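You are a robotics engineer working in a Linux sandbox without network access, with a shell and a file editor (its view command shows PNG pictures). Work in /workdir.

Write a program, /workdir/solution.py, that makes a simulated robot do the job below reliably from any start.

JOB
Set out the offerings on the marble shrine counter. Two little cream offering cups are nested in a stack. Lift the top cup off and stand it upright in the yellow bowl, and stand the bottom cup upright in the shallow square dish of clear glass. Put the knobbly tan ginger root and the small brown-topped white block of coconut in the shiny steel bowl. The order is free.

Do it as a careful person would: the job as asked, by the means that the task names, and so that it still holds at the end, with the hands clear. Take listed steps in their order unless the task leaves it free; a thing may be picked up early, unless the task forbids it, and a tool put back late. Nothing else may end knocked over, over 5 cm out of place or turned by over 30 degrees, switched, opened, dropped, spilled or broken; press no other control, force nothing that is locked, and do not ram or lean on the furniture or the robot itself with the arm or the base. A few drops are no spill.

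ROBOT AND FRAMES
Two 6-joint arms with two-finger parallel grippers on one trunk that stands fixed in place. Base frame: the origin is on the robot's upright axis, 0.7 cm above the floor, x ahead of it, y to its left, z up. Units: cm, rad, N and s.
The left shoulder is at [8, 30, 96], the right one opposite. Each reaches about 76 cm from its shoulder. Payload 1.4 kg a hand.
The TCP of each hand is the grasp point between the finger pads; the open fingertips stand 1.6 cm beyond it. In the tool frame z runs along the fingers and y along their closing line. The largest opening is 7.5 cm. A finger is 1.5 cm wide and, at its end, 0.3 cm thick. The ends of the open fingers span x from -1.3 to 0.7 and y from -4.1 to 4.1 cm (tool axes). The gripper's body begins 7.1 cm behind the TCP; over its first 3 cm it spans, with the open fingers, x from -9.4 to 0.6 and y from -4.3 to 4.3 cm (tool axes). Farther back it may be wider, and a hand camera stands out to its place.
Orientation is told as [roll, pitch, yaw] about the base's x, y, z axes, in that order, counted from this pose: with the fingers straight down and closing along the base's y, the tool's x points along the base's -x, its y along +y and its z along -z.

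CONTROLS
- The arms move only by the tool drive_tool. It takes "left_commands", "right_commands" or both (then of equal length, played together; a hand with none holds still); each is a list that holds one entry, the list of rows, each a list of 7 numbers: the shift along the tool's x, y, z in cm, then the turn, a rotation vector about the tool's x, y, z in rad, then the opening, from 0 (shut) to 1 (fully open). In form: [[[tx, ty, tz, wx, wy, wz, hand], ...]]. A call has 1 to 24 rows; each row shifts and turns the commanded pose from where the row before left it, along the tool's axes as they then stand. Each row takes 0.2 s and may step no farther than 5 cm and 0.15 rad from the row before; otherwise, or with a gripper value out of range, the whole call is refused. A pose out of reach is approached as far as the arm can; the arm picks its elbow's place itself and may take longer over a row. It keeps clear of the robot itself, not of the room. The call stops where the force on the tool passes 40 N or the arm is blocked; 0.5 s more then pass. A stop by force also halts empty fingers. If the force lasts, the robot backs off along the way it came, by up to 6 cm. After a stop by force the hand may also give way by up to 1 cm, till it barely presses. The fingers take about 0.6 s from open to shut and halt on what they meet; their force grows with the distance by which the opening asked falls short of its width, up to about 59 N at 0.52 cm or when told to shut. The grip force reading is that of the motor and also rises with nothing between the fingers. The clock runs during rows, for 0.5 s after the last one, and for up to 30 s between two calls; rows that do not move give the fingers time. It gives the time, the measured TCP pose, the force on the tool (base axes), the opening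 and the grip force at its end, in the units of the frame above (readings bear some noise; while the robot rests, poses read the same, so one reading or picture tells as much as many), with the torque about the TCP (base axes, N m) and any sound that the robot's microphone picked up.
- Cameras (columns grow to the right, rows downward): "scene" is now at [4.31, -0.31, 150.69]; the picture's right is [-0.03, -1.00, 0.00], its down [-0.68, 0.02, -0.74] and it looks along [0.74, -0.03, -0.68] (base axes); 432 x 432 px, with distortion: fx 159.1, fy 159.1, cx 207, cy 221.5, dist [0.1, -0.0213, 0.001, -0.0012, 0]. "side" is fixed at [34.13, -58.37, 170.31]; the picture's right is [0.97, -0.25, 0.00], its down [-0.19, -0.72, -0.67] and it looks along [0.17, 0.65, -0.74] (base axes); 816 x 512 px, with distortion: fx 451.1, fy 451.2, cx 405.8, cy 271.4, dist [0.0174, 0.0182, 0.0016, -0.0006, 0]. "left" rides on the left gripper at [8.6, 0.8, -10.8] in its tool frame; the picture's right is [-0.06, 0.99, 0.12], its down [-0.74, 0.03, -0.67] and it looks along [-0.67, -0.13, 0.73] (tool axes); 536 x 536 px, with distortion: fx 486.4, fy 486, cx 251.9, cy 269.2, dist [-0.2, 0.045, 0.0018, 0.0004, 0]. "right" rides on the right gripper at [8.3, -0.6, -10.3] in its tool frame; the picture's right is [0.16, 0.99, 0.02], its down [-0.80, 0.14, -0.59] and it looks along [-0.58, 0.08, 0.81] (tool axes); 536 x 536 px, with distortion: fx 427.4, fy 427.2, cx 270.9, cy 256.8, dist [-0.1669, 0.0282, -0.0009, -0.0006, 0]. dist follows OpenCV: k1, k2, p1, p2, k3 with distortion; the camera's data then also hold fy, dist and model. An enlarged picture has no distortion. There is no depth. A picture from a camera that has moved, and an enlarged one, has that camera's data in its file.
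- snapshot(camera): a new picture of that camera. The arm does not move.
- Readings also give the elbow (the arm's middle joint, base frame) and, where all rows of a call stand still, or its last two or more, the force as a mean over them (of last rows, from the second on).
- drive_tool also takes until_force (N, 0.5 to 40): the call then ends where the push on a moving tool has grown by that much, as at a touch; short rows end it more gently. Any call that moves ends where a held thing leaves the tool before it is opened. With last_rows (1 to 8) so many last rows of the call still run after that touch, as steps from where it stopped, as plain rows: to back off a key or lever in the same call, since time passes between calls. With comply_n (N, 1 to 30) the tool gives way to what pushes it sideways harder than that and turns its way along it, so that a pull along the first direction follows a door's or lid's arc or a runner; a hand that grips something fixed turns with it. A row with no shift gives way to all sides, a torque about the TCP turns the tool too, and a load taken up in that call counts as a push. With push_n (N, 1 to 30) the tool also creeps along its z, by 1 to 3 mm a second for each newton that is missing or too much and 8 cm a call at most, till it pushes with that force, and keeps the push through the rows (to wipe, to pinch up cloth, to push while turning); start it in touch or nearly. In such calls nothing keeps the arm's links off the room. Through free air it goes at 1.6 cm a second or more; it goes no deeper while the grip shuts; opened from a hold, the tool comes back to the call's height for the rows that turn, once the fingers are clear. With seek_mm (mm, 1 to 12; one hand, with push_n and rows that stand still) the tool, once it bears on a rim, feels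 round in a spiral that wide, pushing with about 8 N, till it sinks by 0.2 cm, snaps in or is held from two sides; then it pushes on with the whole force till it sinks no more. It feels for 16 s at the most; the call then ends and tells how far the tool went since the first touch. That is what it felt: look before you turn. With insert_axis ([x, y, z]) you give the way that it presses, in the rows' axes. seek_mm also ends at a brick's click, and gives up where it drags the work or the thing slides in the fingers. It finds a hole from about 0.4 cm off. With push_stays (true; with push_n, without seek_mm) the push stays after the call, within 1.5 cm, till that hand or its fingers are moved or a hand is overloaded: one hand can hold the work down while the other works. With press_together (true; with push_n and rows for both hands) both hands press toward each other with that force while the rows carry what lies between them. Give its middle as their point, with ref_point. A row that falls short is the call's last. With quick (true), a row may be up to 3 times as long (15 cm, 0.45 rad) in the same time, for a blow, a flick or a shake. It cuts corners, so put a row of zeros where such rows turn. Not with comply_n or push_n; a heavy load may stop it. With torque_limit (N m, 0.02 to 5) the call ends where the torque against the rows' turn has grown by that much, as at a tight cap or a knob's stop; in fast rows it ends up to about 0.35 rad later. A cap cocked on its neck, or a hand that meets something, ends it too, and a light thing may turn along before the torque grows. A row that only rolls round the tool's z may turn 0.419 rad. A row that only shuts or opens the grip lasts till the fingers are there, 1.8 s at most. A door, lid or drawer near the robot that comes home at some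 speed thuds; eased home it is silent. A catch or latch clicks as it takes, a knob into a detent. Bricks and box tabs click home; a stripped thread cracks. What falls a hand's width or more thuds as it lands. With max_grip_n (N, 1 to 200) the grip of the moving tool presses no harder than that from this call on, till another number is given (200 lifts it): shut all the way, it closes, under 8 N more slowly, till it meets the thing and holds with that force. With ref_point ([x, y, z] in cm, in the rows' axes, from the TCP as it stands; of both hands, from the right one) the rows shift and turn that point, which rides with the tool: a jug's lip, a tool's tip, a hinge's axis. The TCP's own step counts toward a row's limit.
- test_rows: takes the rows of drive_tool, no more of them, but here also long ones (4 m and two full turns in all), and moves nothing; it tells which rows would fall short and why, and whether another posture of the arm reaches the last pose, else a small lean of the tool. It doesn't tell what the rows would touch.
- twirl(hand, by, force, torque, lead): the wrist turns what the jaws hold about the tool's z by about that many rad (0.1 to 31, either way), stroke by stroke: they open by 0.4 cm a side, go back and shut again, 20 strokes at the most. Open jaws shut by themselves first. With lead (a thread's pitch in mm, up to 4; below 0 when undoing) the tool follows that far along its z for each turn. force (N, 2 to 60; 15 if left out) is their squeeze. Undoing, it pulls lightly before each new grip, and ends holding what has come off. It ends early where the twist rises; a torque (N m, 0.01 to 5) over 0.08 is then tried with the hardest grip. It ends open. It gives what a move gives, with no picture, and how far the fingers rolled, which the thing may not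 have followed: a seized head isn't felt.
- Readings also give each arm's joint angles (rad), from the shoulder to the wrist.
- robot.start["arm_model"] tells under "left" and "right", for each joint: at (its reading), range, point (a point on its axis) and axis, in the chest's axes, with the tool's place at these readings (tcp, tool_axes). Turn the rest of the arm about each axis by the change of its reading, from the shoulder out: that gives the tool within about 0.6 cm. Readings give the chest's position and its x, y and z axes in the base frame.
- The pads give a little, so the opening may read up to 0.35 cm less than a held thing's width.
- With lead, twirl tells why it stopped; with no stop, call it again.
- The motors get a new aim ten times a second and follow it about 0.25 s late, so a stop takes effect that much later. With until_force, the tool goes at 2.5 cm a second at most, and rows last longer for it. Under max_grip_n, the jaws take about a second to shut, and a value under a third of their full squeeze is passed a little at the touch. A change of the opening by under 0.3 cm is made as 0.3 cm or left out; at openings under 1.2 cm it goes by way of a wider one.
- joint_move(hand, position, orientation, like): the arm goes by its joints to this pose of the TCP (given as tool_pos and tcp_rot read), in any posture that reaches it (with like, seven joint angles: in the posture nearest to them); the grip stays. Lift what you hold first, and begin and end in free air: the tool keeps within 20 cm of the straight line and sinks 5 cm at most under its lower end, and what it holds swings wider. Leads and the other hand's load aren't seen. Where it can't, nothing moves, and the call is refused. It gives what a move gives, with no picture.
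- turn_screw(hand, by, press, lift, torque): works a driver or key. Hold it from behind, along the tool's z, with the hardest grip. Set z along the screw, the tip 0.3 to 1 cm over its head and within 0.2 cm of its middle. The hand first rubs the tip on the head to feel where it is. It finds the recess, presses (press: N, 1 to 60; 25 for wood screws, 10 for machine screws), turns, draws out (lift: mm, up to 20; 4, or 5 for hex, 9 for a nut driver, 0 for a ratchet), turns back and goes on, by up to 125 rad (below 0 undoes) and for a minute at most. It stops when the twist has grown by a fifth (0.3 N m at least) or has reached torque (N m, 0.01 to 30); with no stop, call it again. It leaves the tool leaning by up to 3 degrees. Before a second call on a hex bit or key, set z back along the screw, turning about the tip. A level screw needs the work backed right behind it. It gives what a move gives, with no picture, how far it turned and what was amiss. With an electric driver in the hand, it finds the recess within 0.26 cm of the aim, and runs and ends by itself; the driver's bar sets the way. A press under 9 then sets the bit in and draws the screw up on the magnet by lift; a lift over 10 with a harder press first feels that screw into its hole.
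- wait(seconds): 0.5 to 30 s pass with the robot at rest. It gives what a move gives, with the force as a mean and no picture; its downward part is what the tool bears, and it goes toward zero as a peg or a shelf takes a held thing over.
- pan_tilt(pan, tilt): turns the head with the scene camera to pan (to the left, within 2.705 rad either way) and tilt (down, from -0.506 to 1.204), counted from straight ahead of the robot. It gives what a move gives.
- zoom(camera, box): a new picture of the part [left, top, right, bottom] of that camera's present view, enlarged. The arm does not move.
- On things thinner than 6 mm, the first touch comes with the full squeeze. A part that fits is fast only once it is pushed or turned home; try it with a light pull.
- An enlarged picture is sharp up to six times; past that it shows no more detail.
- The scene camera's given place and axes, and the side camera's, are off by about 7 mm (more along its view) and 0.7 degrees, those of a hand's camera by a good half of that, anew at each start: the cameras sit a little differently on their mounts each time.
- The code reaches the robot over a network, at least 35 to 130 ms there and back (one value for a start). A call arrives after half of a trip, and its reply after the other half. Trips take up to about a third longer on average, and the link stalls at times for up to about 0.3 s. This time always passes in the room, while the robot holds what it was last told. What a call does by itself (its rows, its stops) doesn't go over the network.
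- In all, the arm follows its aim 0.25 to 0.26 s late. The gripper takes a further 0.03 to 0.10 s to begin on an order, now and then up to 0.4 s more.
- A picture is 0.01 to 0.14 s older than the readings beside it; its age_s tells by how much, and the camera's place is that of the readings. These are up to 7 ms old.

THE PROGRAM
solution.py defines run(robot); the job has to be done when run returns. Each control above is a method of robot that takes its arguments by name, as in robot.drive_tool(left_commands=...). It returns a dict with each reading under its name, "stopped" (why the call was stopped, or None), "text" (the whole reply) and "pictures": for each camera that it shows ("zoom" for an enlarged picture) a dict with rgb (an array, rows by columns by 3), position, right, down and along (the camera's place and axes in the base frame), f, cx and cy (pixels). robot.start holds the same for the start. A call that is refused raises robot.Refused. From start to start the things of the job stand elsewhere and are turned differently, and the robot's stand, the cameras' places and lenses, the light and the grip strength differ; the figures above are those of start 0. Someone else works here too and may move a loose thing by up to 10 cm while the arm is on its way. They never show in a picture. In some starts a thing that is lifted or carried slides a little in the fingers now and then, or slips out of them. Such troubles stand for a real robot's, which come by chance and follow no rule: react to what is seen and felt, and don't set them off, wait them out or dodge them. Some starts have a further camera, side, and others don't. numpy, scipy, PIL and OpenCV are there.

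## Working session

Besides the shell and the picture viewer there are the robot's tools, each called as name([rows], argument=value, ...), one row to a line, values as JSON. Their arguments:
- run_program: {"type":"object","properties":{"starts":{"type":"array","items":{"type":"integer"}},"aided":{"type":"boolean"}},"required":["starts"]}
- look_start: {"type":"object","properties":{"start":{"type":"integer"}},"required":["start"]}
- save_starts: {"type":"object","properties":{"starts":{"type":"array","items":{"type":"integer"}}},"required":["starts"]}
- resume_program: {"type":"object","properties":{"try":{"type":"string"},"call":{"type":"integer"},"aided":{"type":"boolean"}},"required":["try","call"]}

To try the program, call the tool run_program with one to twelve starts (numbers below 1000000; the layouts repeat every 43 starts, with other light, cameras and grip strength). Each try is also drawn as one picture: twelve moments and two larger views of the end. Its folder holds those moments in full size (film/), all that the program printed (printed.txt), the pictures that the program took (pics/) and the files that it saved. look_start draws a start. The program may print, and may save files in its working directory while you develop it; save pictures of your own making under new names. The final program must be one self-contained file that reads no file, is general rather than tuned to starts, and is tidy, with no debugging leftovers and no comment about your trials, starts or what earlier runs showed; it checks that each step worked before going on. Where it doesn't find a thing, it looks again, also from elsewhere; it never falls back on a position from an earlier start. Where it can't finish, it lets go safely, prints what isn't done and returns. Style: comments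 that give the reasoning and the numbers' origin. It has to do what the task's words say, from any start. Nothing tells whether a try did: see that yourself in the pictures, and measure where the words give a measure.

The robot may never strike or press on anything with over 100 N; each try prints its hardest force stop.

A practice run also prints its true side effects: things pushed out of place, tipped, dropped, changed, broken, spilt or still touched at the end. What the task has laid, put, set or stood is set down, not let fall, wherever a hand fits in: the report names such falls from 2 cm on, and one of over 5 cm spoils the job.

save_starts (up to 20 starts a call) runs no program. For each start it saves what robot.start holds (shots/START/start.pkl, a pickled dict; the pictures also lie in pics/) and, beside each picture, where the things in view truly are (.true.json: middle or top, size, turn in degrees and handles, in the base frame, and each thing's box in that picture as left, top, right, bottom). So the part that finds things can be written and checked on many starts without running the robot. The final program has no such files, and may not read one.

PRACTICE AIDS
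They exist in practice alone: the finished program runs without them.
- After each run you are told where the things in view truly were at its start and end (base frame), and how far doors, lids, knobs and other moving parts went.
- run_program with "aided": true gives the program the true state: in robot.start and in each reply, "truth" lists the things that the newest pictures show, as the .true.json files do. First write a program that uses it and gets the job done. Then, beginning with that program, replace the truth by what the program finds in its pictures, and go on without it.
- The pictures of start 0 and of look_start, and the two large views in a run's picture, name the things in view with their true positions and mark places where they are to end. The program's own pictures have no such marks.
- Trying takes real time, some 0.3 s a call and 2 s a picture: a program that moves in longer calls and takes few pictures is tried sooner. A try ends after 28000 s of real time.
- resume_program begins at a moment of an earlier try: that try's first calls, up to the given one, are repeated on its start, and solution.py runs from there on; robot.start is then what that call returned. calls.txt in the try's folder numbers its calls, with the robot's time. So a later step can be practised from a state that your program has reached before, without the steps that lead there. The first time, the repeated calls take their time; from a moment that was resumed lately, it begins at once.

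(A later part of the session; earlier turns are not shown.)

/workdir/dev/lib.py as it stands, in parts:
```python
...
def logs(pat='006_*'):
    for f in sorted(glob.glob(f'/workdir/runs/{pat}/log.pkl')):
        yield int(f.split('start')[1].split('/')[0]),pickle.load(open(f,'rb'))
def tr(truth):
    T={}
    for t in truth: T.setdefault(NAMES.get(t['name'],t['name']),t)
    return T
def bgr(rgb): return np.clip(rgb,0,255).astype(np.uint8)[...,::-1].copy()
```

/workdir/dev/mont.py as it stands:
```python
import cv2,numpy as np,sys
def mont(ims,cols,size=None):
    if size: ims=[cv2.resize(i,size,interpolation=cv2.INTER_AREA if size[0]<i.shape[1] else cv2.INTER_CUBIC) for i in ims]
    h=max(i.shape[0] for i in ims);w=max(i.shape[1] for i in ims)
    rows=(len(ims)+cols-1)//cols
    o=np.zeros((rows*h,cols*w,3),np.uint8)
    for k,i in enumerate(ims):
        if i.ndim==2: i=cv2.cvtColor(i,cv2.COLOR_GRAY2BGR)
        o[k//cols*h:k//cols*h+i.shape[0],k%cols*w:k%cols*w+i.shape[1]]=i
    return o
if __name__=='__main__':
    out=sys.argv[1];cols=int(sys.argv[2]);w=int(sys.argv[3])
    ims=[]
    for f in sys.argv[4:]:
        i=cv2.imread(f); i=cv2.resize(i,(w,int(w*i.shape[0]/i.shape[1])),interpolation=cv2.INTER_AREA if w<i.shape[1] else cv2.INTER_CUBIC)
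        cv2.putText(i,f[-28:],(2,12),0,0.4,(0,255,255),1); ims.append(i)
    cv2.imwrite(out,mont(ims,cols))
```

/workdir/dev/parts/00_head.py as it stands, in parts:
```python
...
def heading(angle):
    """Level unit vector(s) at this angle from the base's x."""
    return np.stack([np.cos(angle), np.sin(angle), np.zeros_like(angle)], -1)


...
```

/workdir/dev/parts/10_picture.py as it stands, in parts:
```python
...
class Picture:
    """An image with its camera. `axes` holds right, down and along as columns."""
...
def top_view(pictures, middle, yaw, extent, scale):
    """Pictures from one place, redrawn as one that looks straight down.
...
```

View /workdir/dev/m.png

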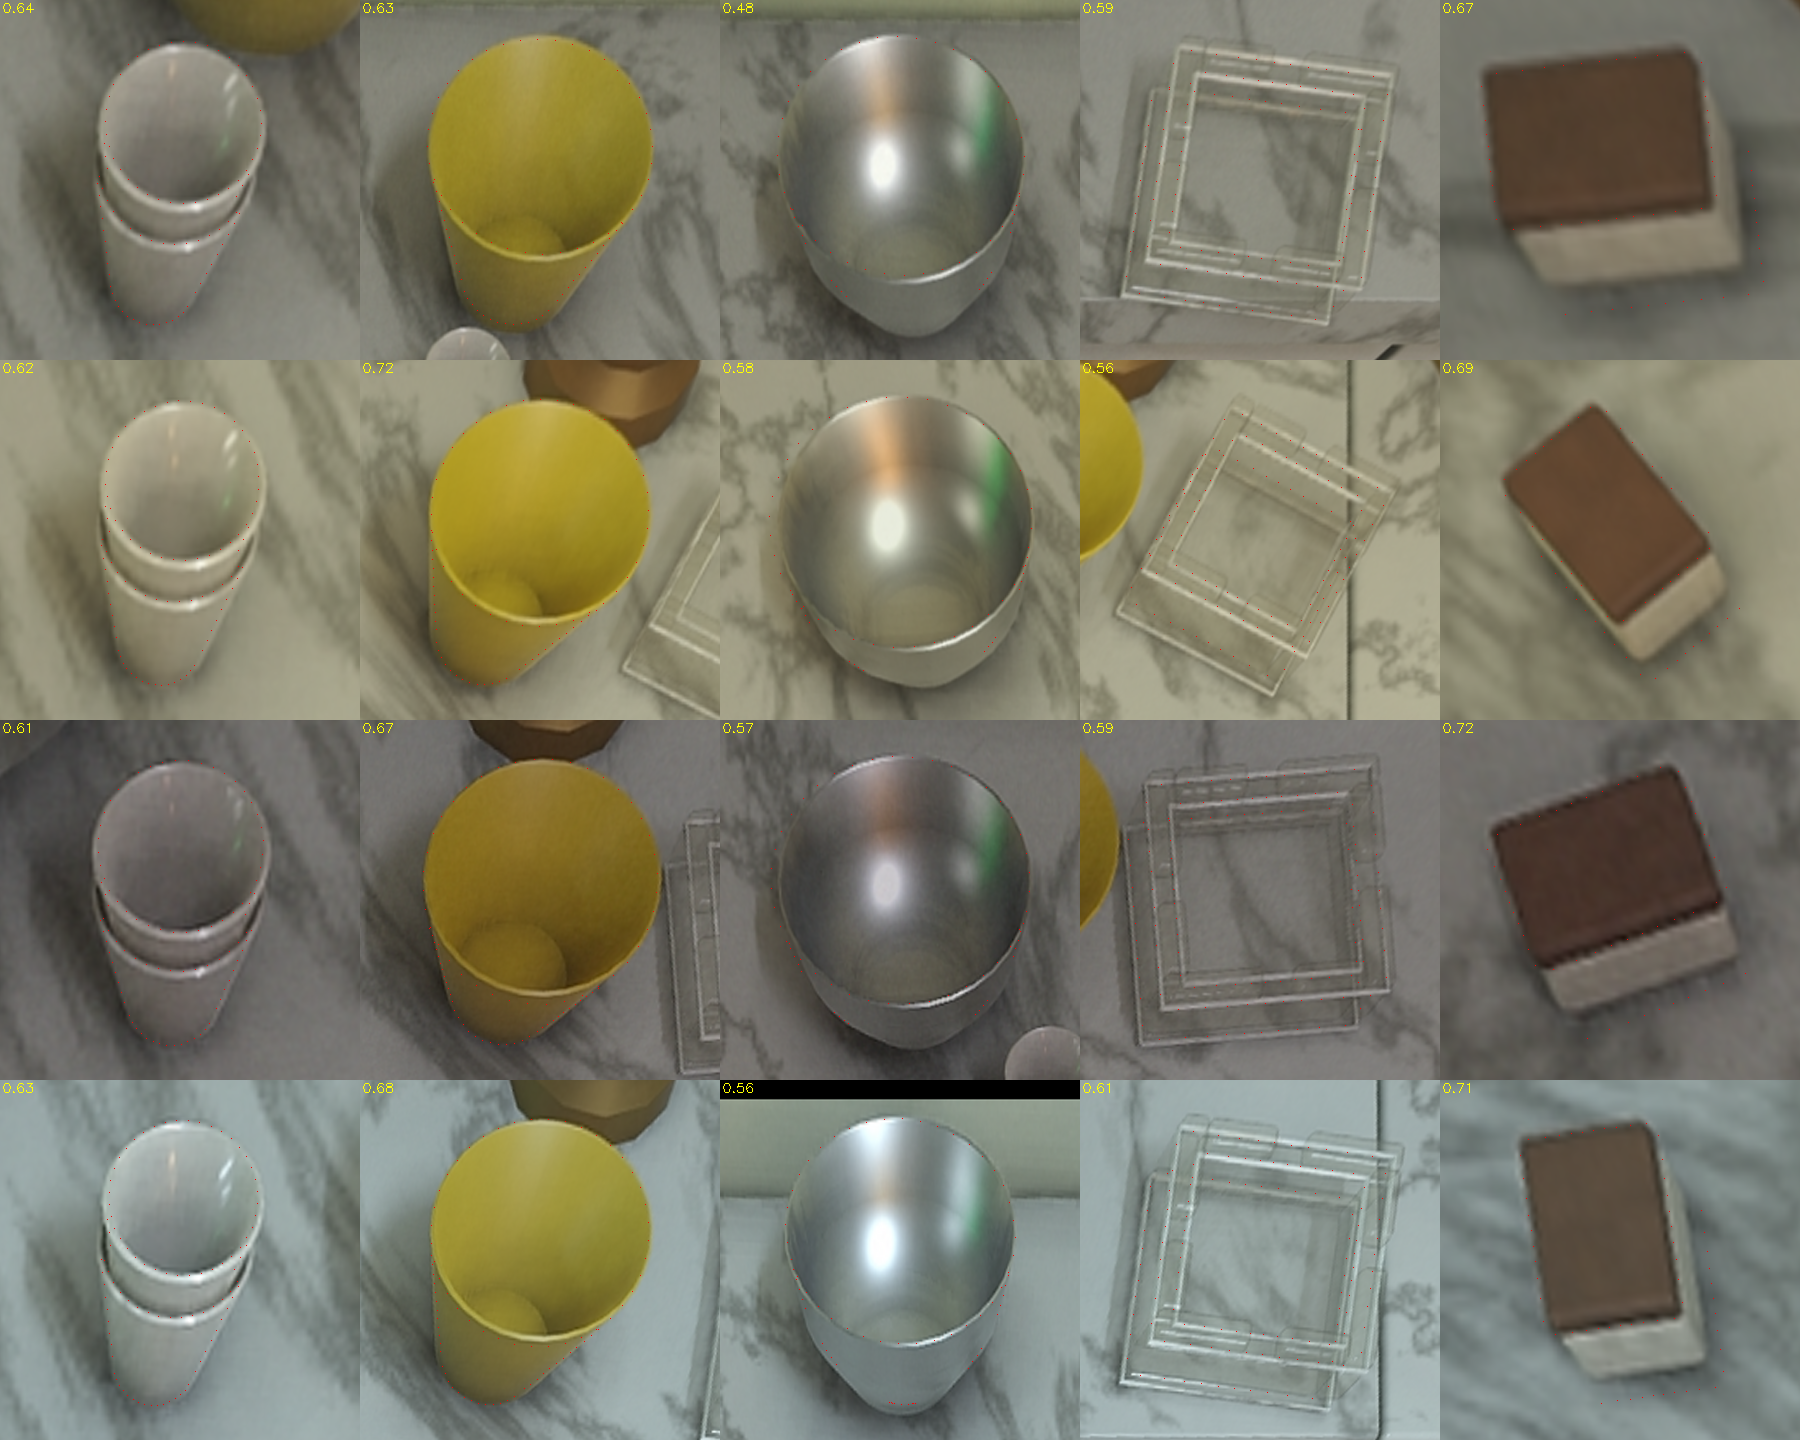

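```bash
cd /workdir && ls dev dev/parts runs | head -100 && cat dev/kin.py && cat dev/mov.py
```

```text
dev:
e1.py
e2.py
e3.py
g.py
kin.py
lib.py
m.png
m2.png
mont.py
mov.py
ov.py
parts
tab.py
util.py
v1.py
v2.py
v3.py

dev/parts:
00_head.py
10_picture.py
20_shapes.py

runs:
003_start0
004_start0
005_start4
005_start5
005_start6
006_start43
006_start44
006_start45
006_start46
006_start47
006_start48
006_start49
006_start50
006_start51
006_start52
006_start54
006_start58
import numpy as np
from scipy.spatial.transform import Rotation as Rot
SIDE={'left':1.0,'right':-1.0}
UPPER,FORE,FORE_BEND,WRIST,TOOL_Z,TOOL_X=26.4,25.22,0.2402,7.4,16.66,4.4
LO=np.array([-2.5,-1.536,0.035,-1.536,-1.536,-2.059]);HI=np.array([2.5,2.059,3.054,1.536,1.536,2.059])
def fk(hand,q):
    az,q1,q2,q3,psi,rho=q
    u=np.array([np.cos(az),np.sin(az),0]);n=np.array([-np.sin(az),np.cos(az),0]);up=np.array([0,0,1.])
    d=lambda a:np.sin(a)*u+np.cos(a)*up
    p=np.array([6,30*SIDE[hand],96.])+2*u+UPPER*d(q1)+FORE*d(q1+q2-FORE_BEND)
    a=q1+q2+q3
    w=p+WRIST*d(a)
    z=np.cos(psi)*d(a)+np.sin(psi)*n
    x0=d(a+np.pi/2);y0=np.cross(z,x0)
    x=np.cos(rho)*x0+np.sin(rho)*y0
    return w+TOOL_Z*z+TOOL_X*x,np.stack([x,np.cross(z,x),z],1)
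def ik(hand,p,R):
    x,z=R[...,0],R[...,2]
    w=p-TOOL_Z*z-TOOL_X*x-np.array([6,30*SIDE[hand],96.])
    az=np.arctan2(w[...,1],w[...,0]);c,s=np.cos(az),np.sin(az)
    zu=z[...,0]*c+z[...,1]*s; zn=-z[...,0]*s+z[...,1]*c
    a=np.arctan2(zu,z[...,2])%(2*np.pi);psi=np.arcsin(np.clip(zn,-1,1))
    r=np.hypot(w[...,0],w[...,1])-2-WRIST*np.sin(a);h=w[...,2]-WRIST*np.cos(a)
    D=np.hypot(r,h)
    bend=np.arccos(np.clip((D**2-UPPER**2-FORE**2)/(2*UPPER*FORE),-1,1))
    q1=np.arctan2(r,h)-np.arctan2(FORE*np.sin(bend),UPPER+FORE*np.cos(bend))
    q2=bend+FORE_BEND
    x0=np.stack([np.cos(a)*c,np.cos(a)*s,-np.sin(a)],-1);y0=np.cross(z,x0)
    rho=np.arctan2((x*y0).sum(-1),(x*x0).sum(-1))
    return np.stack([az,q1,q2,a-q1-q2,psi,rho],-1),D
R0=np.diag([-1.,1,-1])
def rpy2R(r): return Rot.from_euler('xyz',r).as_matrix()@R0
def R2rpy(R): return Rot.from_matrix(R@R0).as_euler('xyz')
def pose(r,h): return np.array(r[h+'_tool_pos'],float),rpy2R(r[h+'_tcp_rot'])
def ori(yaw,tilt,roll=0):
    return Rot.from_euler('z',yaw).as_matrix()@Rot.from_euler('y',-tilt).as_matrix()@R0@Rot.from_euler('z',roll).as_matrix()
class Arm:
    def __init__(s,robot,hand):
        s.robot,s.hand=robot,hand; s.r=robot.start; s.p,s.R=pose(robot.start,hand); s.open=1.0
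    def rows(s,poses,**kw):
        rows=[]
        for p,R in poses:
            rows.append([*(s.R.T@(p-s.p)),*Rot.from_matrix(s.R.T@R).as_rotvec(),s.open]); s.p,s.R=p,R
        for i in range(0,len(rows),24):
            s.r=s.robot.drive_tool(**{s.hand+'_commands':[[[float(v) for v in r] for r in rows[i:i+24]]]},**kw)
            if s.r['stopped']: print('STOP',s.r['stopped'])
            for k in s.r:
                if 'reach' in k: print(k,s.r[k])
        return s.r
    def joints(s,p,R,**kw):
        q0,_=ik(s.hand,s.p,s.R);q1,D=ik(s.hand,np.array(p,float),R)
        if D>51.5 or (q1<LO).any() or (q1>HI).any(): print('bad',q1,D)
        n=int(max(np.abs(q1-q0).max()/0.06,np.linalg.norm(p-s.p)/3,Rot.from_matrix(s.R.T@R).magnitude()/.1))+1
        return s.rows([fk(s.hand,q0+(q1-q0)*t) for t in np.linspace(0,1,n+1)[1:]],**kw)
    def line(s,p,step=2,**kw):
        p0=s.p;p=np.array(p,float);n=int(np.linalg.norm(p-p0)/step)+1
        return s.rows([(p0+(p-p0)*t,s.R) for t in np.linspace(0,1,n+1)[1:]],**kw)
    def show(s,tag=''):
        p,R=pose(s.r,s.hand)
        print(tag,'t',s.r['time_s'],'cmd',s.p.round(2),'err',(p-s.p).round(2),np.degrees(Rot.from_matrix(R@s.R.T).as_rotvec()).round(1),'F',s.r[s.hand+'_ft_force'],'T',s.r[s.hand+'_wrist_torque'],'w',s.r[s.hand+'_width'],s.r[s.hand+'_finger_force'])
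def project(c,P):
    d=np.asarray(P,float)-c['position'];z=d@c['along'];x=d@c['right']/z;y=d@c['down']/z
    if 'dist' in c:
        k1,k2,p1,p2,k3=c['dist'];r2=x*x+y*y;g=1+k1*r2+k2*r2*r2+k3*r2**3
        x,y=x*g+2*p1*x*y+p2*(r2+2*x*x),y*g+p1*(r2+2*y*y)+2*p2*x*y
    return np.stack([c['cx']+c['f']*x,c['cy']+c.get('fy',c['f'])*y],-1)
def zoom_at(robot,name,c,P,half):
    u,v=project(c,P);h=half*c['f']/((np.array(P)-c['position'])@c['along'])
    H,W=c['rgb'].shape[:2]
    return robot.zoom(camera=name,box=[int(max(u-h,0)),int(max(v-h,0)),int(min(u+h,W)),int(min(v+h,H))])['pictures']['zoom']
```

```bash
cd /workdir && cat dev/parts/00_head.py dev/parts/10_picture.py dev/parts/20_shapes.py dev/lib.py dev/v3.py dev/e3.py
```

```text
"""Set out the offerings on the shrine counter."""
import itertools

import cv2
import numpy as np
from scipy import ndimage
from scipy.optimize import least_squares
from scipy.spatial.transform import Rotation

UP = np.array([0.0, 0.0, 1.0])


def turn(vector):
    """Rotation matrix (or matrices) of a rotation vector."""
    return Rotation.from_rotvec(vector).as_matrix()


def turn_vector(matrix):
    return Rotation.from_matrix(matrix).as_rotvec()


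def heading(angle):
    """Level unit vector(s) at this angle from the base's x."""
    return np.stack([np.cos(angle), np.sin(angle), np.zeros_like(angle)], -1)


def unit(v):
    return v / np.maximum(np.linalg.norm(v, axis=-1, keepdims=True), 1e-9)


def blur(image, sigma):
    return cv2.GaussianBlur(image, (0, 0), sigma)


def grow(mask, pixels):
    """The mask widened by so many pixels."""
    return cv2.distanceTransform((~mask).astype(np.uint8), cv2.DIST_L2, 3) <= pixels


def sample(image, uv):
    """Bilinear values of an image at pixel places of any shape; 0 outside it."""
    flat = np.nan_to_num(uv).reshape(-1, uv.shape[-2], 2).clip(-9e3, 9e3).astype(np.float32)
    values = cv2.remap(image, flat, None, cv2.INTER_LINEAR)
    return values.reshape(uv.shape[:-1] + image.shape[2:])


# ------------------------------------------------------------------ pictures

class Picture:
    """An image with its camera. `axes` holds right, down and along as columns."""

    def __init__(self, rgb, position, axes, focal, centre, dist=None):
        self.rgb = np.asarray(rgb, np.float32)
        self.position = np.array(position, float)
        self.axes = np.array(axes, float)
        self.focal = np.array(focal, float)
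        self.centre = np.array(centre, float)
        self.dist = np.zeros(5) if dist is None else np.array(dist, float)
        self.valid = np.ones(self.rgb.shape[:2], bool)

    @classmethod
    def of(cls, data):
        axes = np.column_stack([data["right"], data["down"], data["along"]])
        return cls(data["rgb"], data["position"], axes, [data["f"], data.get("fy", data["f"])],
                   [data["cx"], data["cy"]], data.get("dist"))

    def pixels(self):
        rows, columns = self.rgb.shape[:2]
        return np.stack(np.meshgrid(np.arange(columns), np.arange(rows)), -1).astype(float)

    def project(self, points):
        local = (points - self.position) @ self.axes
        depth = np.maximum(local[..., 2], 1e-3)
        x, y = local[..., 0] / depth, local[..., 1] / depth
        if self.dist.any():
            k1, k2, p1, p2, k3 = self.dist
            # The lens polynomial folds back far outside the image, so it is cut off there.
            r2 = np.minimum(x * x + y * y, 3.0)
            gain = 1 + r2 * (k1 + r2 * (k2 + r2 * k3))
            x, y = (x * gain + 2 * p1 * x * y + p2 * (r2 + 2 * x * x),
                    y * gain + 2 * p2 * x * y + p1 * (r2 + 2 * y * y))
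        return np.stack([x, y], -1) * self.focal + self.centre

    def rays(self, uv):
        xy = (np.asarray(uv, float) - self.centre) / self.focal
        if self.dist.any():
            xy = cv2.undistortPoints(xy.reshape(-1, 1, 2), np.eye(3), self.dist).reshape(xy.shape)
        return np.concatenate([xy, np.ones_like(xy[..., :1])], -1) @ self.axes.T

    def on_level(self, uv, z):
        """Where the rays through these pixels come down to the height z."""
        rays = self.rays(uv)
        return self.position + rays * (z - self.position[2]) / np.minimum(rays[..., 2:], -1e-3)


def top_view(pictures, middle, yaw, extent, scale):
    """Pictures from one place, redrawn as one that looks straight down.

    `yaw` is the heading of its upward direction; it spans `extent` cm about `middle`
    at `scale` pixels a cm. Level circles and squares keep their shape in it.
    """
    columns, rows = (int(e * scale) for e in extent)
    axes = np.column_stack([heading(yaw - np.pi / 2), -heading(yaw), -UP])
    local = (middle - pictures[0].position) @ axes
    view = Picture(np.zeros((rows, columns, 3)), pictures[0].position, axes, [local[2] * scale] * 2,
                   np.array([columns, rows]) / 2 - local[:2] * scale)
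    points = view.on_level(view.pixels(), middle[2])
    total = np.full((rows, columns), 1e-6, np.float32)
    for picture in pictures:
        uv = picture.project(points)
        border = np.minimum(uv, np.array(picture.rgb.shape[1::-1]) - 1 - uv).min(-1)
        weight = np.clip(border - 1, 0, 60).astype(np.float32) ** 2  # fade, so seams make no edges
        view.rgb += sample(picture.rgb, uv) * weight[..., None]
        total += weight
    view.rgb /= total[..., None]
    view.valid = total > 0.5
    return view


# -------------------------------------------------------------------- shapes

class Shape:
    """A round or square body, told by (radius, height) pairs in cm.

    wall: the outside, from foot to rim. top: the upper surface, from the axis out to the rim.
    rings: level edges seen all round. arcs: level edges seen on the near side only.
    stretch: length and width, as multiples of the radius.
    """

    def __init__(self, wall, top, rings=(), arcs=(), stretch=(1.0, 1.0), square=False):
        self.wall, self.top = np.array(wall, float), np.array(top, float)
        self.rings, self.arcs, self.square = list(rings), list(arcs), square
        self.stretch = np.array([*stretch, 1.0])
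        self.radius, self.height = self.wall[:, 0].max(), self.wall[-1, 1]
        self.floor = self.top[0, 1]

    def ring(self, count):
        """Points on the level ring of radius 1, and its outward normals there."""
        out = heading((np.arange(count) + 0.5) * 2 * np.pi / count)
        if not self.square:
            return out, out
        points = out / np.abs(out).max(1, keepdims=True)
        return points, np.trunc(points * 1.001)

    def outline(self, eyes):
        """Points, tangents and visibility of the edges seen from these eyes (own frame)."""
        points, out = self.ring(40)
        along = np.cross(UP, out)
        flare = (self.wall[1, 0] - self.wall[0, 0]) / (self.wall[1, 1] - self.wall[0, 1])
        parts = []
        for radius, height in self.rings + self.arcs:
            edge = points * radius + height * UP
            facing = ((eyes[:, None] - edge) * (out - flare * UP)).sum(-1) > 0
            parts.append((edge, along, facing | ((radius, height) in self.rings)))
        if not self.square:
            parts += self.flanks(eyes)
        full = [(np.broadcast_to(p, s.shape + (3,)), np.broadcast_to(t, s.shape + (3,)), s) for p, t, s in parts]
        return [np.concatenate(column, 1) for column in zip(*full)]

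    def flanks(self, eyes):
        """The two lines on a round wall along which the sight lines graze it."""
        heights = np.linspace(0.08, 0.92, 12) * self.height
        radii = np.interp(heights, self.wall[:, 1], self.wall[:, 0])
        flares = (np.interp(heights + 0.01, self.wall[:, 1], self.wall[:, 0]) - radii) / 0.01
        cosine = (radii + flares * (eyes[:, 2:] - heights)) / np.hypot(eyes[:, :1], eyes[:, 1:2])
        parts = []
        for sign in (1, -1):
            out = heading(np.arctan2(eyes[:, 1:2], eyes[:, :1]) + sign * np.arccos(cosine.clip(-1, 1)))
            parts.append((out * radii[:, None] + heights[:, None] * UP, out * flares[:, None] + UP,
                          np.abs(cosine) < 1))
        return parts


SHAPES = {
    "cup": Shape([(1.35, 0), (2.35, 3.6)], [(0, 3.6), (2.35, 3.6)],
                 rings=[(2.25, 3.55)], arcs=[(1.35, 0)], stretch=(1.02, 0.98)),
    "stack": Shape([(1.35, 0), (2.35, 3.6), (2.02, 3.61), (2.35, 4.8)], [(0, 4.8), (2.35, 4.8)],
                   rings=[(2.25, 4.75)], arcs=[(2.25, 3.55), (1.35, 0)], stretch=(1.02, 0.98)),
    "yellow": Shape([(2.9, 0), (5.85, 6.1)], [(0, 0.7), (2.7, 0.7), (5.6, 6.1), (5.85, 6.1)],
                    rings=[(5.78, 6.05)], arcs=[(2.9, 0)], stretch=(1.025, 0.975)),
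    "steel": Shape([(2.7, 0), (4.6, 1.5), (5.8, 3.3), (6.45, 5.6)],
                   [(0, 0.7), (3.0, 0.7), (4.4, 1.7), (5.6, 3.4), (6.3, 5.6), (6.45, 5.6)],
                   rings=[(6.4, 5.55)], arcs=[(2.7, 0)], stretch=(1.023, 0.977)),
    "glass": Shape([(6.0, 0), (6.0, 2.6)], [(0, 1.2), (4.7, 1.2), (4.8, 2.6), (6.0, 2.6)],
                   rings=[(5.9, 2.1), (4.8, 2.1), (5.9, 0.1)], square=True),
    "coconut": Shape([(1.45, 0), (1.45, 1.6)], [(0, 1.6), (1.45, 1.6)],
                     rings=[(1.45, 1.5)], arcs=[(1.45, 0)], stretch=(1.41, 1.0), square=True),
    "ginger": Shape([(0.6, 0), (1.3, 1.1), (0.6, 2.2)], [(0, 2.2), (0.6, 2.2), (1.3, 1.3)], stretch=(2.3, 1.0)),
    "pagoda": Shape([(6.0, 0), (0.5, 40)], [(0, 40), (6.0, 2)]),
    "censer": Shape([(4.2, 0), (7.2, 4.5), (8.0, 9.1)], [(0, 9.1), (8.0, 9.1)]),
}

# A thing's pose vector: its foot's place, its yaw, its lean (a level rotation vector), its scale.
X, Y, Z, YAW, LEAN_X, LEAN_Y, SCALE = range(7)


def attitude(poses):
    """Rotation matrices of pose vectors."""
    lean = np.concatenate([poses[..., LEAN_X:SCALE], np.zeros_like(poses[..., :1])], -1)
    return turn(lean) @ turn(poses[..., YAW, None] * UP)


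class Thing:
    """A shape at a pose; `score` tells how well it matched its picture."""

    def __init__(self, kind, place, yaw=0.0, lean=(0.0, 0.0), scale=1.0, score=0.0):
        self.kind, self.shape, self.score = kind, SHAPES[kind], score
        self.pose = np.array([*place, yaw, *lean, scale], float)
        self.place, self.yaw, self.scale = self.pose[:3], yaw, scale
        self.axes = attitude(self.pose)
        self.middle = self.at_height(self.shape.height / 2)

    def with_pose(self, pose, score=0.0):
        return Thing(self.kind, pose[:3], pose[YAW], pose[LEAN_X:SCALE], pose[SCALE], score)

    def shifted(self, shift):
        return self.with_pose(self.pose + np.r_[shift, 0, 0, 0, 0], self.score)

    def at_height(self, height):
        return self.place + self.axes[:, 2] * height * self.scale

    def surface(self, count=16):
        ring = self.shape.ring(count)[0]
        if self.shape.square:
            ring = np.vstack([ring, list(itertools.product((1, -1), (1, -1), (0,)))])
        points = np.vstack([ring * r + h * UP for r, h in self.shape.wall])
        return self.place + (points * self.shape.stretch * self.scale) @ self.axes.T

    def mask(self, picture):
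        return hull_mask(picture, self.surface(32))

    def distance(self, points):
        """Signed distance of points from the body, counted solid under its upper surface."""
        local = (points - self.place) @ self.axes / self.scale
        flat = local[..., :2] / self.shape.stretch[:2]
        reach = np.abs(flat).max(-1) if self.shape.square else np.linalg.norm(flat, axis=-1)
        here = np.stack([reach, local[..., 2]], -1)
        line = np.vstack([self.shape.top, (self.shape.top[-1, 0], 0), (0, 0)])
        nearest = np.inf
        for a, b in zip(line, line[1:]):
            share = np.clip((here - a) @ (b - a) / ((b - a) @ (b - a)), 0, 1)
            nearest = np.minimum(nearest, np.linalg.norm(here - a - share[..., None] * (b - a), axis=-1))
        inside = (local[..., 2] > 0) & (local[..., 2] < np.interp(reach, *self.shape.top.T, right=0))
        return np.where(inside, -nearest, nearest) * self.scale


def hull_mask(picture, points):
    """The part of a picture that the convex hull of these points covers."""
    mask = np.zeros(picture.rgb.shape[:2], np.uint8)
    points = points[(points - picture.position) @ picture.axes[:, 2] > 0.5]
    if len(points) > 2:
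        corners = picture.project(points).clip(-9e3, 9e3).round().astype(np.int32)
        cv2.fillConvexPoly(mask, cv2.convexHull(corners), 1)
    return mask > 0


# ------------------------------------------------------------ outline fitting

def climb(score, start, spread, rounds=9, count=120):
    """Maximise score(vectors) near `start` by drawing samples about the best so far."""
    random = np.random.default_rng(0)
    best, middle, spread = np.array(start, float), np.array(start, float), np.array(spread, float)
    for _ in range(rounds):
        tries = np.vstack([best, middle, middle + spread * random.standard_normal((count, len(best)))])
        scores = score(tries)
        order = np.argsort(-scores)[:8]
        best = tries[order[0]]
        middle = (best + tries[order[:4]].mean(0)) / 2
        spread = 0.35 * spread + 0.5 * np.sqrt(((tries[order] - middle) ** 2).mean(0))
    return best, float(scores[order[0]])


class Edges:
    """Which way the edges of a picture run, whatever their contrast.

    The field is the colour structure tensor over the edge energy near by, so that the faint rim
    of a cream cup on marble counts about as much as a strong edge, and veins average out to 0.
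    """

    def __init__(self, picture, hidden=None, sigma=1.0):
        self.picture = picture
        image = blur(np.log(picture.rgb + 20), sigma)
        gx, gy = (cv2.Sobel(image, -1, *order, scale=1 / 8) for order in ((1, 0), (0, 1)))
        energy = (gx * gx + gy * gy).sum(-1)
        floor = blur(energy, 3 * sigma) + 2 * np.percentile(energy[picture.valid], 30)
        self.sharp = np.dstack([(gx * gx - gy * gy).sum(-1), 2 * (gx * gy).sum(-1)])
        self.sharp /= (energy / 2 + floor)[..., None]
        seen = ~grow(~picture.valid, 4)
        if hidden is not None:
            seen &= ~hidden
        self.sharp = np.dstack([self.sharp, np.ones_like(energy)]) * seen[..., None]
        self.fields = {}

    def field(self, soft):
        if soft not in self.fields:
            self.fields[soft] = blur(self.sharp, soft)
        return self.fields[soft]

    def support(self, points, tangents, visible, soft):
        """Mean agreement (about 0 by chance, about 1 at best) of 3-D curves with the edges."""
        uv = self.picture.project(points)
        u, v = np.moveaxis(unit(self.picture.project(points + 0.01 * tangents) - uv), -1, 0)
        a, b, seen = np.moveaxis(sample(self.field(soft), uv), -1, 0)
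        agreement = ((a * (v * v - u * u) - 2 * b * u * v) * visible).sum(-1)
        # Hidden stretches are excused, but no more than half of an outline.
        return agreement / np.maximum((seen * visible).sum(-1), 0.5 * visible.sum(-1))

    def scores(self, shape, poses, soft=0.8):
        axes, size = attitude(poses), shape.stretch * poses[:, SCALE:]
        eyes = np.einsum("ni,nij->nj", self.picture.position - poses[:, :3], axes) / size
        points, tangents, visible = shape.outline(eyes)
        frames = (axes * size[:, None]).transpose(0, 2, 1)
        return self.support(points @ frames + poses[:, None, :3], tangents @ frames, visible, soft)

    def fit(self, thing, spread, soft=2.5, count=120):
        """The thing moved to match best; `spread` is how far each pose number may be off."""
        spread = np.array(spread, float)
        pose = thing.pose

        def score(poses, softness):
            stray = ((poses - thing.pose) / np.maximum(spread, 1e-6)) ** 2
            return self.scores(thing.shape, poses, softness) - 0.004 * stray.sum(1)

        for softness, share in ((soft, 1.0), (max(0.8, soft / 3), 0.3)):
            pose, _ = climb(lambda poses: score(poses, softness), pose, spread * share, 7, count)
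        return thing.with_pose(pose, float(self.scores(thing.shape, pose[None])[0]))


import glob,pickle,os,sys,time
_D=os.path.dirname(os.path.abspath(__file__))
for _f in sorted(glob.glob(_D+'/parts/*.py')): exec(compile(open(_f).read(),_f,'exec'))
from mont import mont
np.set_printoptions(precision=2,suppress=True,linewidth=160)
NAMES={'offering cup':'cup','yellow dish':'yellow','glass ashtray':'glass','fresh ginger root':'ginger','weighing bowl':'steel','dried coconut piece':'coconut'}
def logs(pat='006_*'):
    for f in sorted(glob.glob(f'/workdir/runs/{pat}/log.pkl')):
        yield int(f.split('start')[1].split('/')[0]),pickle.load(open(f,'rb'))
def tr(truth):
    T={}
    for t in truth: T.setdefault(NAMES.get(t['name'],t['name']),t)
    return T
def bgr(rgb): return np.clip(rgb,0,255).astype(np.uint8)[...,::-1].copy()
from lib import *
def draw(im,pic,th,col=(0,0,255),k=1):
    eye=(pic.position-th.place)@th.axes/th.shape.stretch/th.scale
    p,t,v=th.shape.outline(eye[None]);P=th.place+(p[0][v[0]]*th.shape.stretch*th.scale)@th.axes.T
    for u in pic.project(P): cv2.circle(im,tuple(int(x) for x in np.round((u+.5)*k-.5).clip(-999,9999)),1 if k>1.5 else 0,col,-1)
def crop(pic,th,size=300,pad=1.25,extra=()):
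    uv=pic.project(th.surface());c=(uv.min(0)+uv.max(0))/2;h=(uv.max(0)-uv.min(0)).max()/2*pad;k=size/2/h
    M=np.array([[k,0,size/2-k*c[0]],[0,k,size/2-k*c[1]]]);im=bgr(cv2.warpAffine(pic.rgb,M,(size,size),flags=cv2.INTER_CUBIC))
    p2=Picture(im,pic.position,pic.axes,pic.focal*k,pic.centre*k+M[:,2],pic.dist);draw(im,p2,th)
    for e in extra: draw(im,p2,e,(255,0,0))
    cv2.putText(im,f'{th.score:.2f}',(2,12),0,.45,(0,255,255));return im
if __name__=='__main__':
  A=[];FIT={}
  for s,L in logs():
    T=tr(L['truth']);yaw=np.radians(T['cup']['yaw']-180);z0=T['steel']['foot_top_z'][0]
    o=np.array(T['cup']['centre']);o[2]=z0
    v=top_view([Picture.of(t) for t in L['tiles']],o+9*heading(yaw),yaw,(140,50),10);t0=time.time();E=Edges(v)
    line=f'{s}'
    for k in ['stack','yellow','steel','glass','coconut']:
        t=T['cup' if k=='stack' else k];th=Thing(k,[*t['centre'][:2],z0],np.radians(t['yaw']),scale=t['size'][0]/12 if k=='glass' else 1)
        g=np.array([th.pose+[a,b,0,0,0,0,0] for a in np.arange(-4,4,.15) for b in np.arange(-3,3,.15)]);b=g[E.scores(th.shape,g,1.5).argmax()]
        f=E.fit(th.with_pose(b),[.3,.3,0,.1,0,0,.03],1.5);FIT.setdefault(k,[]).append((v,f))
        line+=f' | {k[:3]} {(f.place-th.place)[:2].round(1)} {f.scale/th.scale:.3f} {f.score:.2f}'
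        if s in (43,47,49,51): A.append(crop(v,f,360))
    print(line,round(time.time()-t0,1))
  cv2.imwrite('m.png',mont(A,5))
def run(robot):
    import pickle
    rad=np.radians;T={}
    for t in robot.start['truth']:
        if t['name'] not in T: T[t['name']]=t
    z0=T['yellow dish']['foot_top_z'][0];out={'start':robot.start,'tiles':[],'hand':[],'park':{}}
    arms={h:Arm(robot,h) for h in SIDE}
    def park(a):
        s=SIDE[a.hand];a.joints([23,13*s,103],ori(-s*np.pi/4,rad(60)))
    for h,a in arms.items():
        if a.p[2]<100: a.line([a.p[0]-(2 if a.p[0]>35 else 0),a.p[1],100.5],step=3)
        park(a);out['park'][h]=(a.r,robot.snapshot(camera=h)['pictures'][h])
    r=robot.snapshot(camera='scene');c=r['pictures']['scene'];out['wide']=c;out['truth']=r['truth']
    yaw=rad(T['offering cup']['yaw']-180);n=np.array([np.cos(yaw),np.sin(yaw),0]);l=np.array([-n[1],n[0],0])
    o=np.array(T['offering cup']['centre']);o[2]=z0
    for k in range(-2,3):
        P=[o+l*(28*k+a)+n*b for a in (-15,15) for b in (-14,32)]
        uv=project(c,P);b=np.clip(np.r_[uv.min(0),uv.max(0)],0,432).astype(int)
        if b[2]-b[0]>10: out['tiles'].append(robot.zoom(camera='scene',box=b.tolist())['pictures']['zoom'])
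    for n_ in ['offering cup','yellow dish','glass ashtray','fresh ginger root','dried coconut piece','weighing bowl']:
        c=np.array(T[n_]['centre']);ref=T['glass ashtray' if n_[0] in 'oyg' else 'fresh ginger root']['centre']
        hand='left' if ref[1]>-5 else 'right'
        a=arms[hand];s=SIDE[hand]
        other=arms['left' if hand=='right' else 'right']
        if other.p[0]!=23 and np.hypot(other.p[0]-23,abs(other.p[1])-13)>1: park(other)
        az=np.arctan2(c[1]-30*s,c[0]-6);u=np.array([np.cos(az),np.sin(az),0])
        def go(back,h):
            p=c-back*u;p[2]=z0+h
            for th in range(42,100,2):
                q,D=ik(hand,p,ori(az,rad(th)))
                if D<50.8 and q[3]>-1.5 and q[3]<1.5:break
            a.joints(p,ori(az,rad(th)))
        if a.p[2]<104: a.joints([6+28*u[0],30*s+28*u[1],111],ori(az,rad(50)))
        for back,h in ([(13,12),(5,11)] if n_[0] in 'ygw' else [(7,12),(1,7.5)] if n_[0]=='o' else [(7,10),(1,5)]):
            go(back,h);r=robot.snapshot(camera=hand);out['hand'].append((n_,hand,a.r,r['pictures'][hand],r['truth']))
        go(13,14)
        if n_[0] in 'gw': a.joints([6+28*u[0],30*s+28*u[1],111],ori(az,rad(50)))
    pickle.dump(out,open('log.pkl','wb'))
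```

```bash
cd /workdir/dev && cat > v4.py <<'EOF'
from lib import *
A=[];W=[]
for s,L in logs():
    if s not in (43,45,51,58): continue
    T=tr(L['truth']);yaw=np.radians(T['cup']['yaw']-180);z0=T['steel']['foot_top_z'][0]
    o=np.array(T['cup']['centre']);o[2]=z0
    v=top_view([Picture.of(t) for t in L['tiles']],o+9*heading(yaw),yaw,(140,50),7)
    w=cv2.resize(bgr(L['wide']['rgb']),(350,350))
    A.append(np.hstack([bgr(v.rgb),w]))
cv2.imwrite('m.png',np.vstack(A))
EOF
python3 v4.py; cat v1.py v2.py | head -80; ls ../shots/0 ../shots/0/pics
```

```text
from lib import *
A=[];B=[]
for s,L in logs():
    T=tr(L['truth']);yaw=np.radians(T['cup']['yaw']-180)
    o=np.array(T['cup']['centre']);o[2]=95
    v=top_view([Picture.of(t) for t in L['tiles']],o+9*heading(yaw),yaw,(140,50),10)
    A.append(cv2.resize(bgr(v.rgb),None,fx=.66,fy=.66,interpolation=cv2.INTER_AREA))
    pan=L['start']['head pan, tilt'][0]
    v=top_view([Picture.of(L['wide'])],np.array([0,0,95])+65*heading(pan),pan,(150,100),3);B.append(bgr(v.rgb))
    print(s,[int(t['f']) for t in L['tiles']],round(np.degrees(pan)),(T['cup']['yaw'])%360-180,T['cup']['size'],T['steel']['size'])
cv2.imwrite('m.png',mont(A,2));cv2.imwrite('m2.png',mont(B,4))
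from lib import *
A=[]
for s,L in logs():
    T=tr(L['truth']);yaw=np.radians(T['cup']['yaw']-180)
    o=np.array(T['cup']['centre']);o[2]=95
    tiles=[Picture.of(t) for t in L['tiles']]
    v=top_view(tiles,o+9*heading(yaw),yaw,(100,26),10)
    w=np.median(v.rgb.reshape(-1,3),0)
    line=f'{s} {w}'
    for k in ['ginger','coconut','yellow','pagoda ornament']:
        if k not in T: continue
        c=np.array(T[k]['centre']);c[2]=min(c[2],99)
        u=top_view(tiles,c,yaw,(7,7),10);lg=np.log((blur(u.rgb,1)+3)/w);a=lg[...,0]-lg[...,1];b=lg[...,1]-lg[...,2]
        m=(a+b)>.25
        line+=f' | {k[:3]} {m.sum():4d} {np.median(a[m]):.2f} {np.median(b[m]):.2f} L{np.median(lg[m,1]):.2f}'
    lg=np.log((blur(v.rgb,1)+3)/w);print(line,np.percentile(lg[...,0]-lg[...,2],[5,75,80]))
    if s in (43,47,51):
        for k,e in [('cup',11),('steel',22),('glass',20),('ginger',9),('coconut',9)]:
            u=top_view(tiles,np.array(T[k]['centre']),yaw,(e,e),380/e);A.append(bgr(u.rgb/w*170))
cv2.imwrite('m.png',mont(A,5))
../shots/0:
pics
start.pkl

../shots/0/pics:
000_left.json
000_left.png
000_left.true.json
000_right.json
000_right.png
000_right.true.json
000_scene.json
000_scene.png
000_scene.true.json
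000_side.json
000_side.png
000_side.true.json
```

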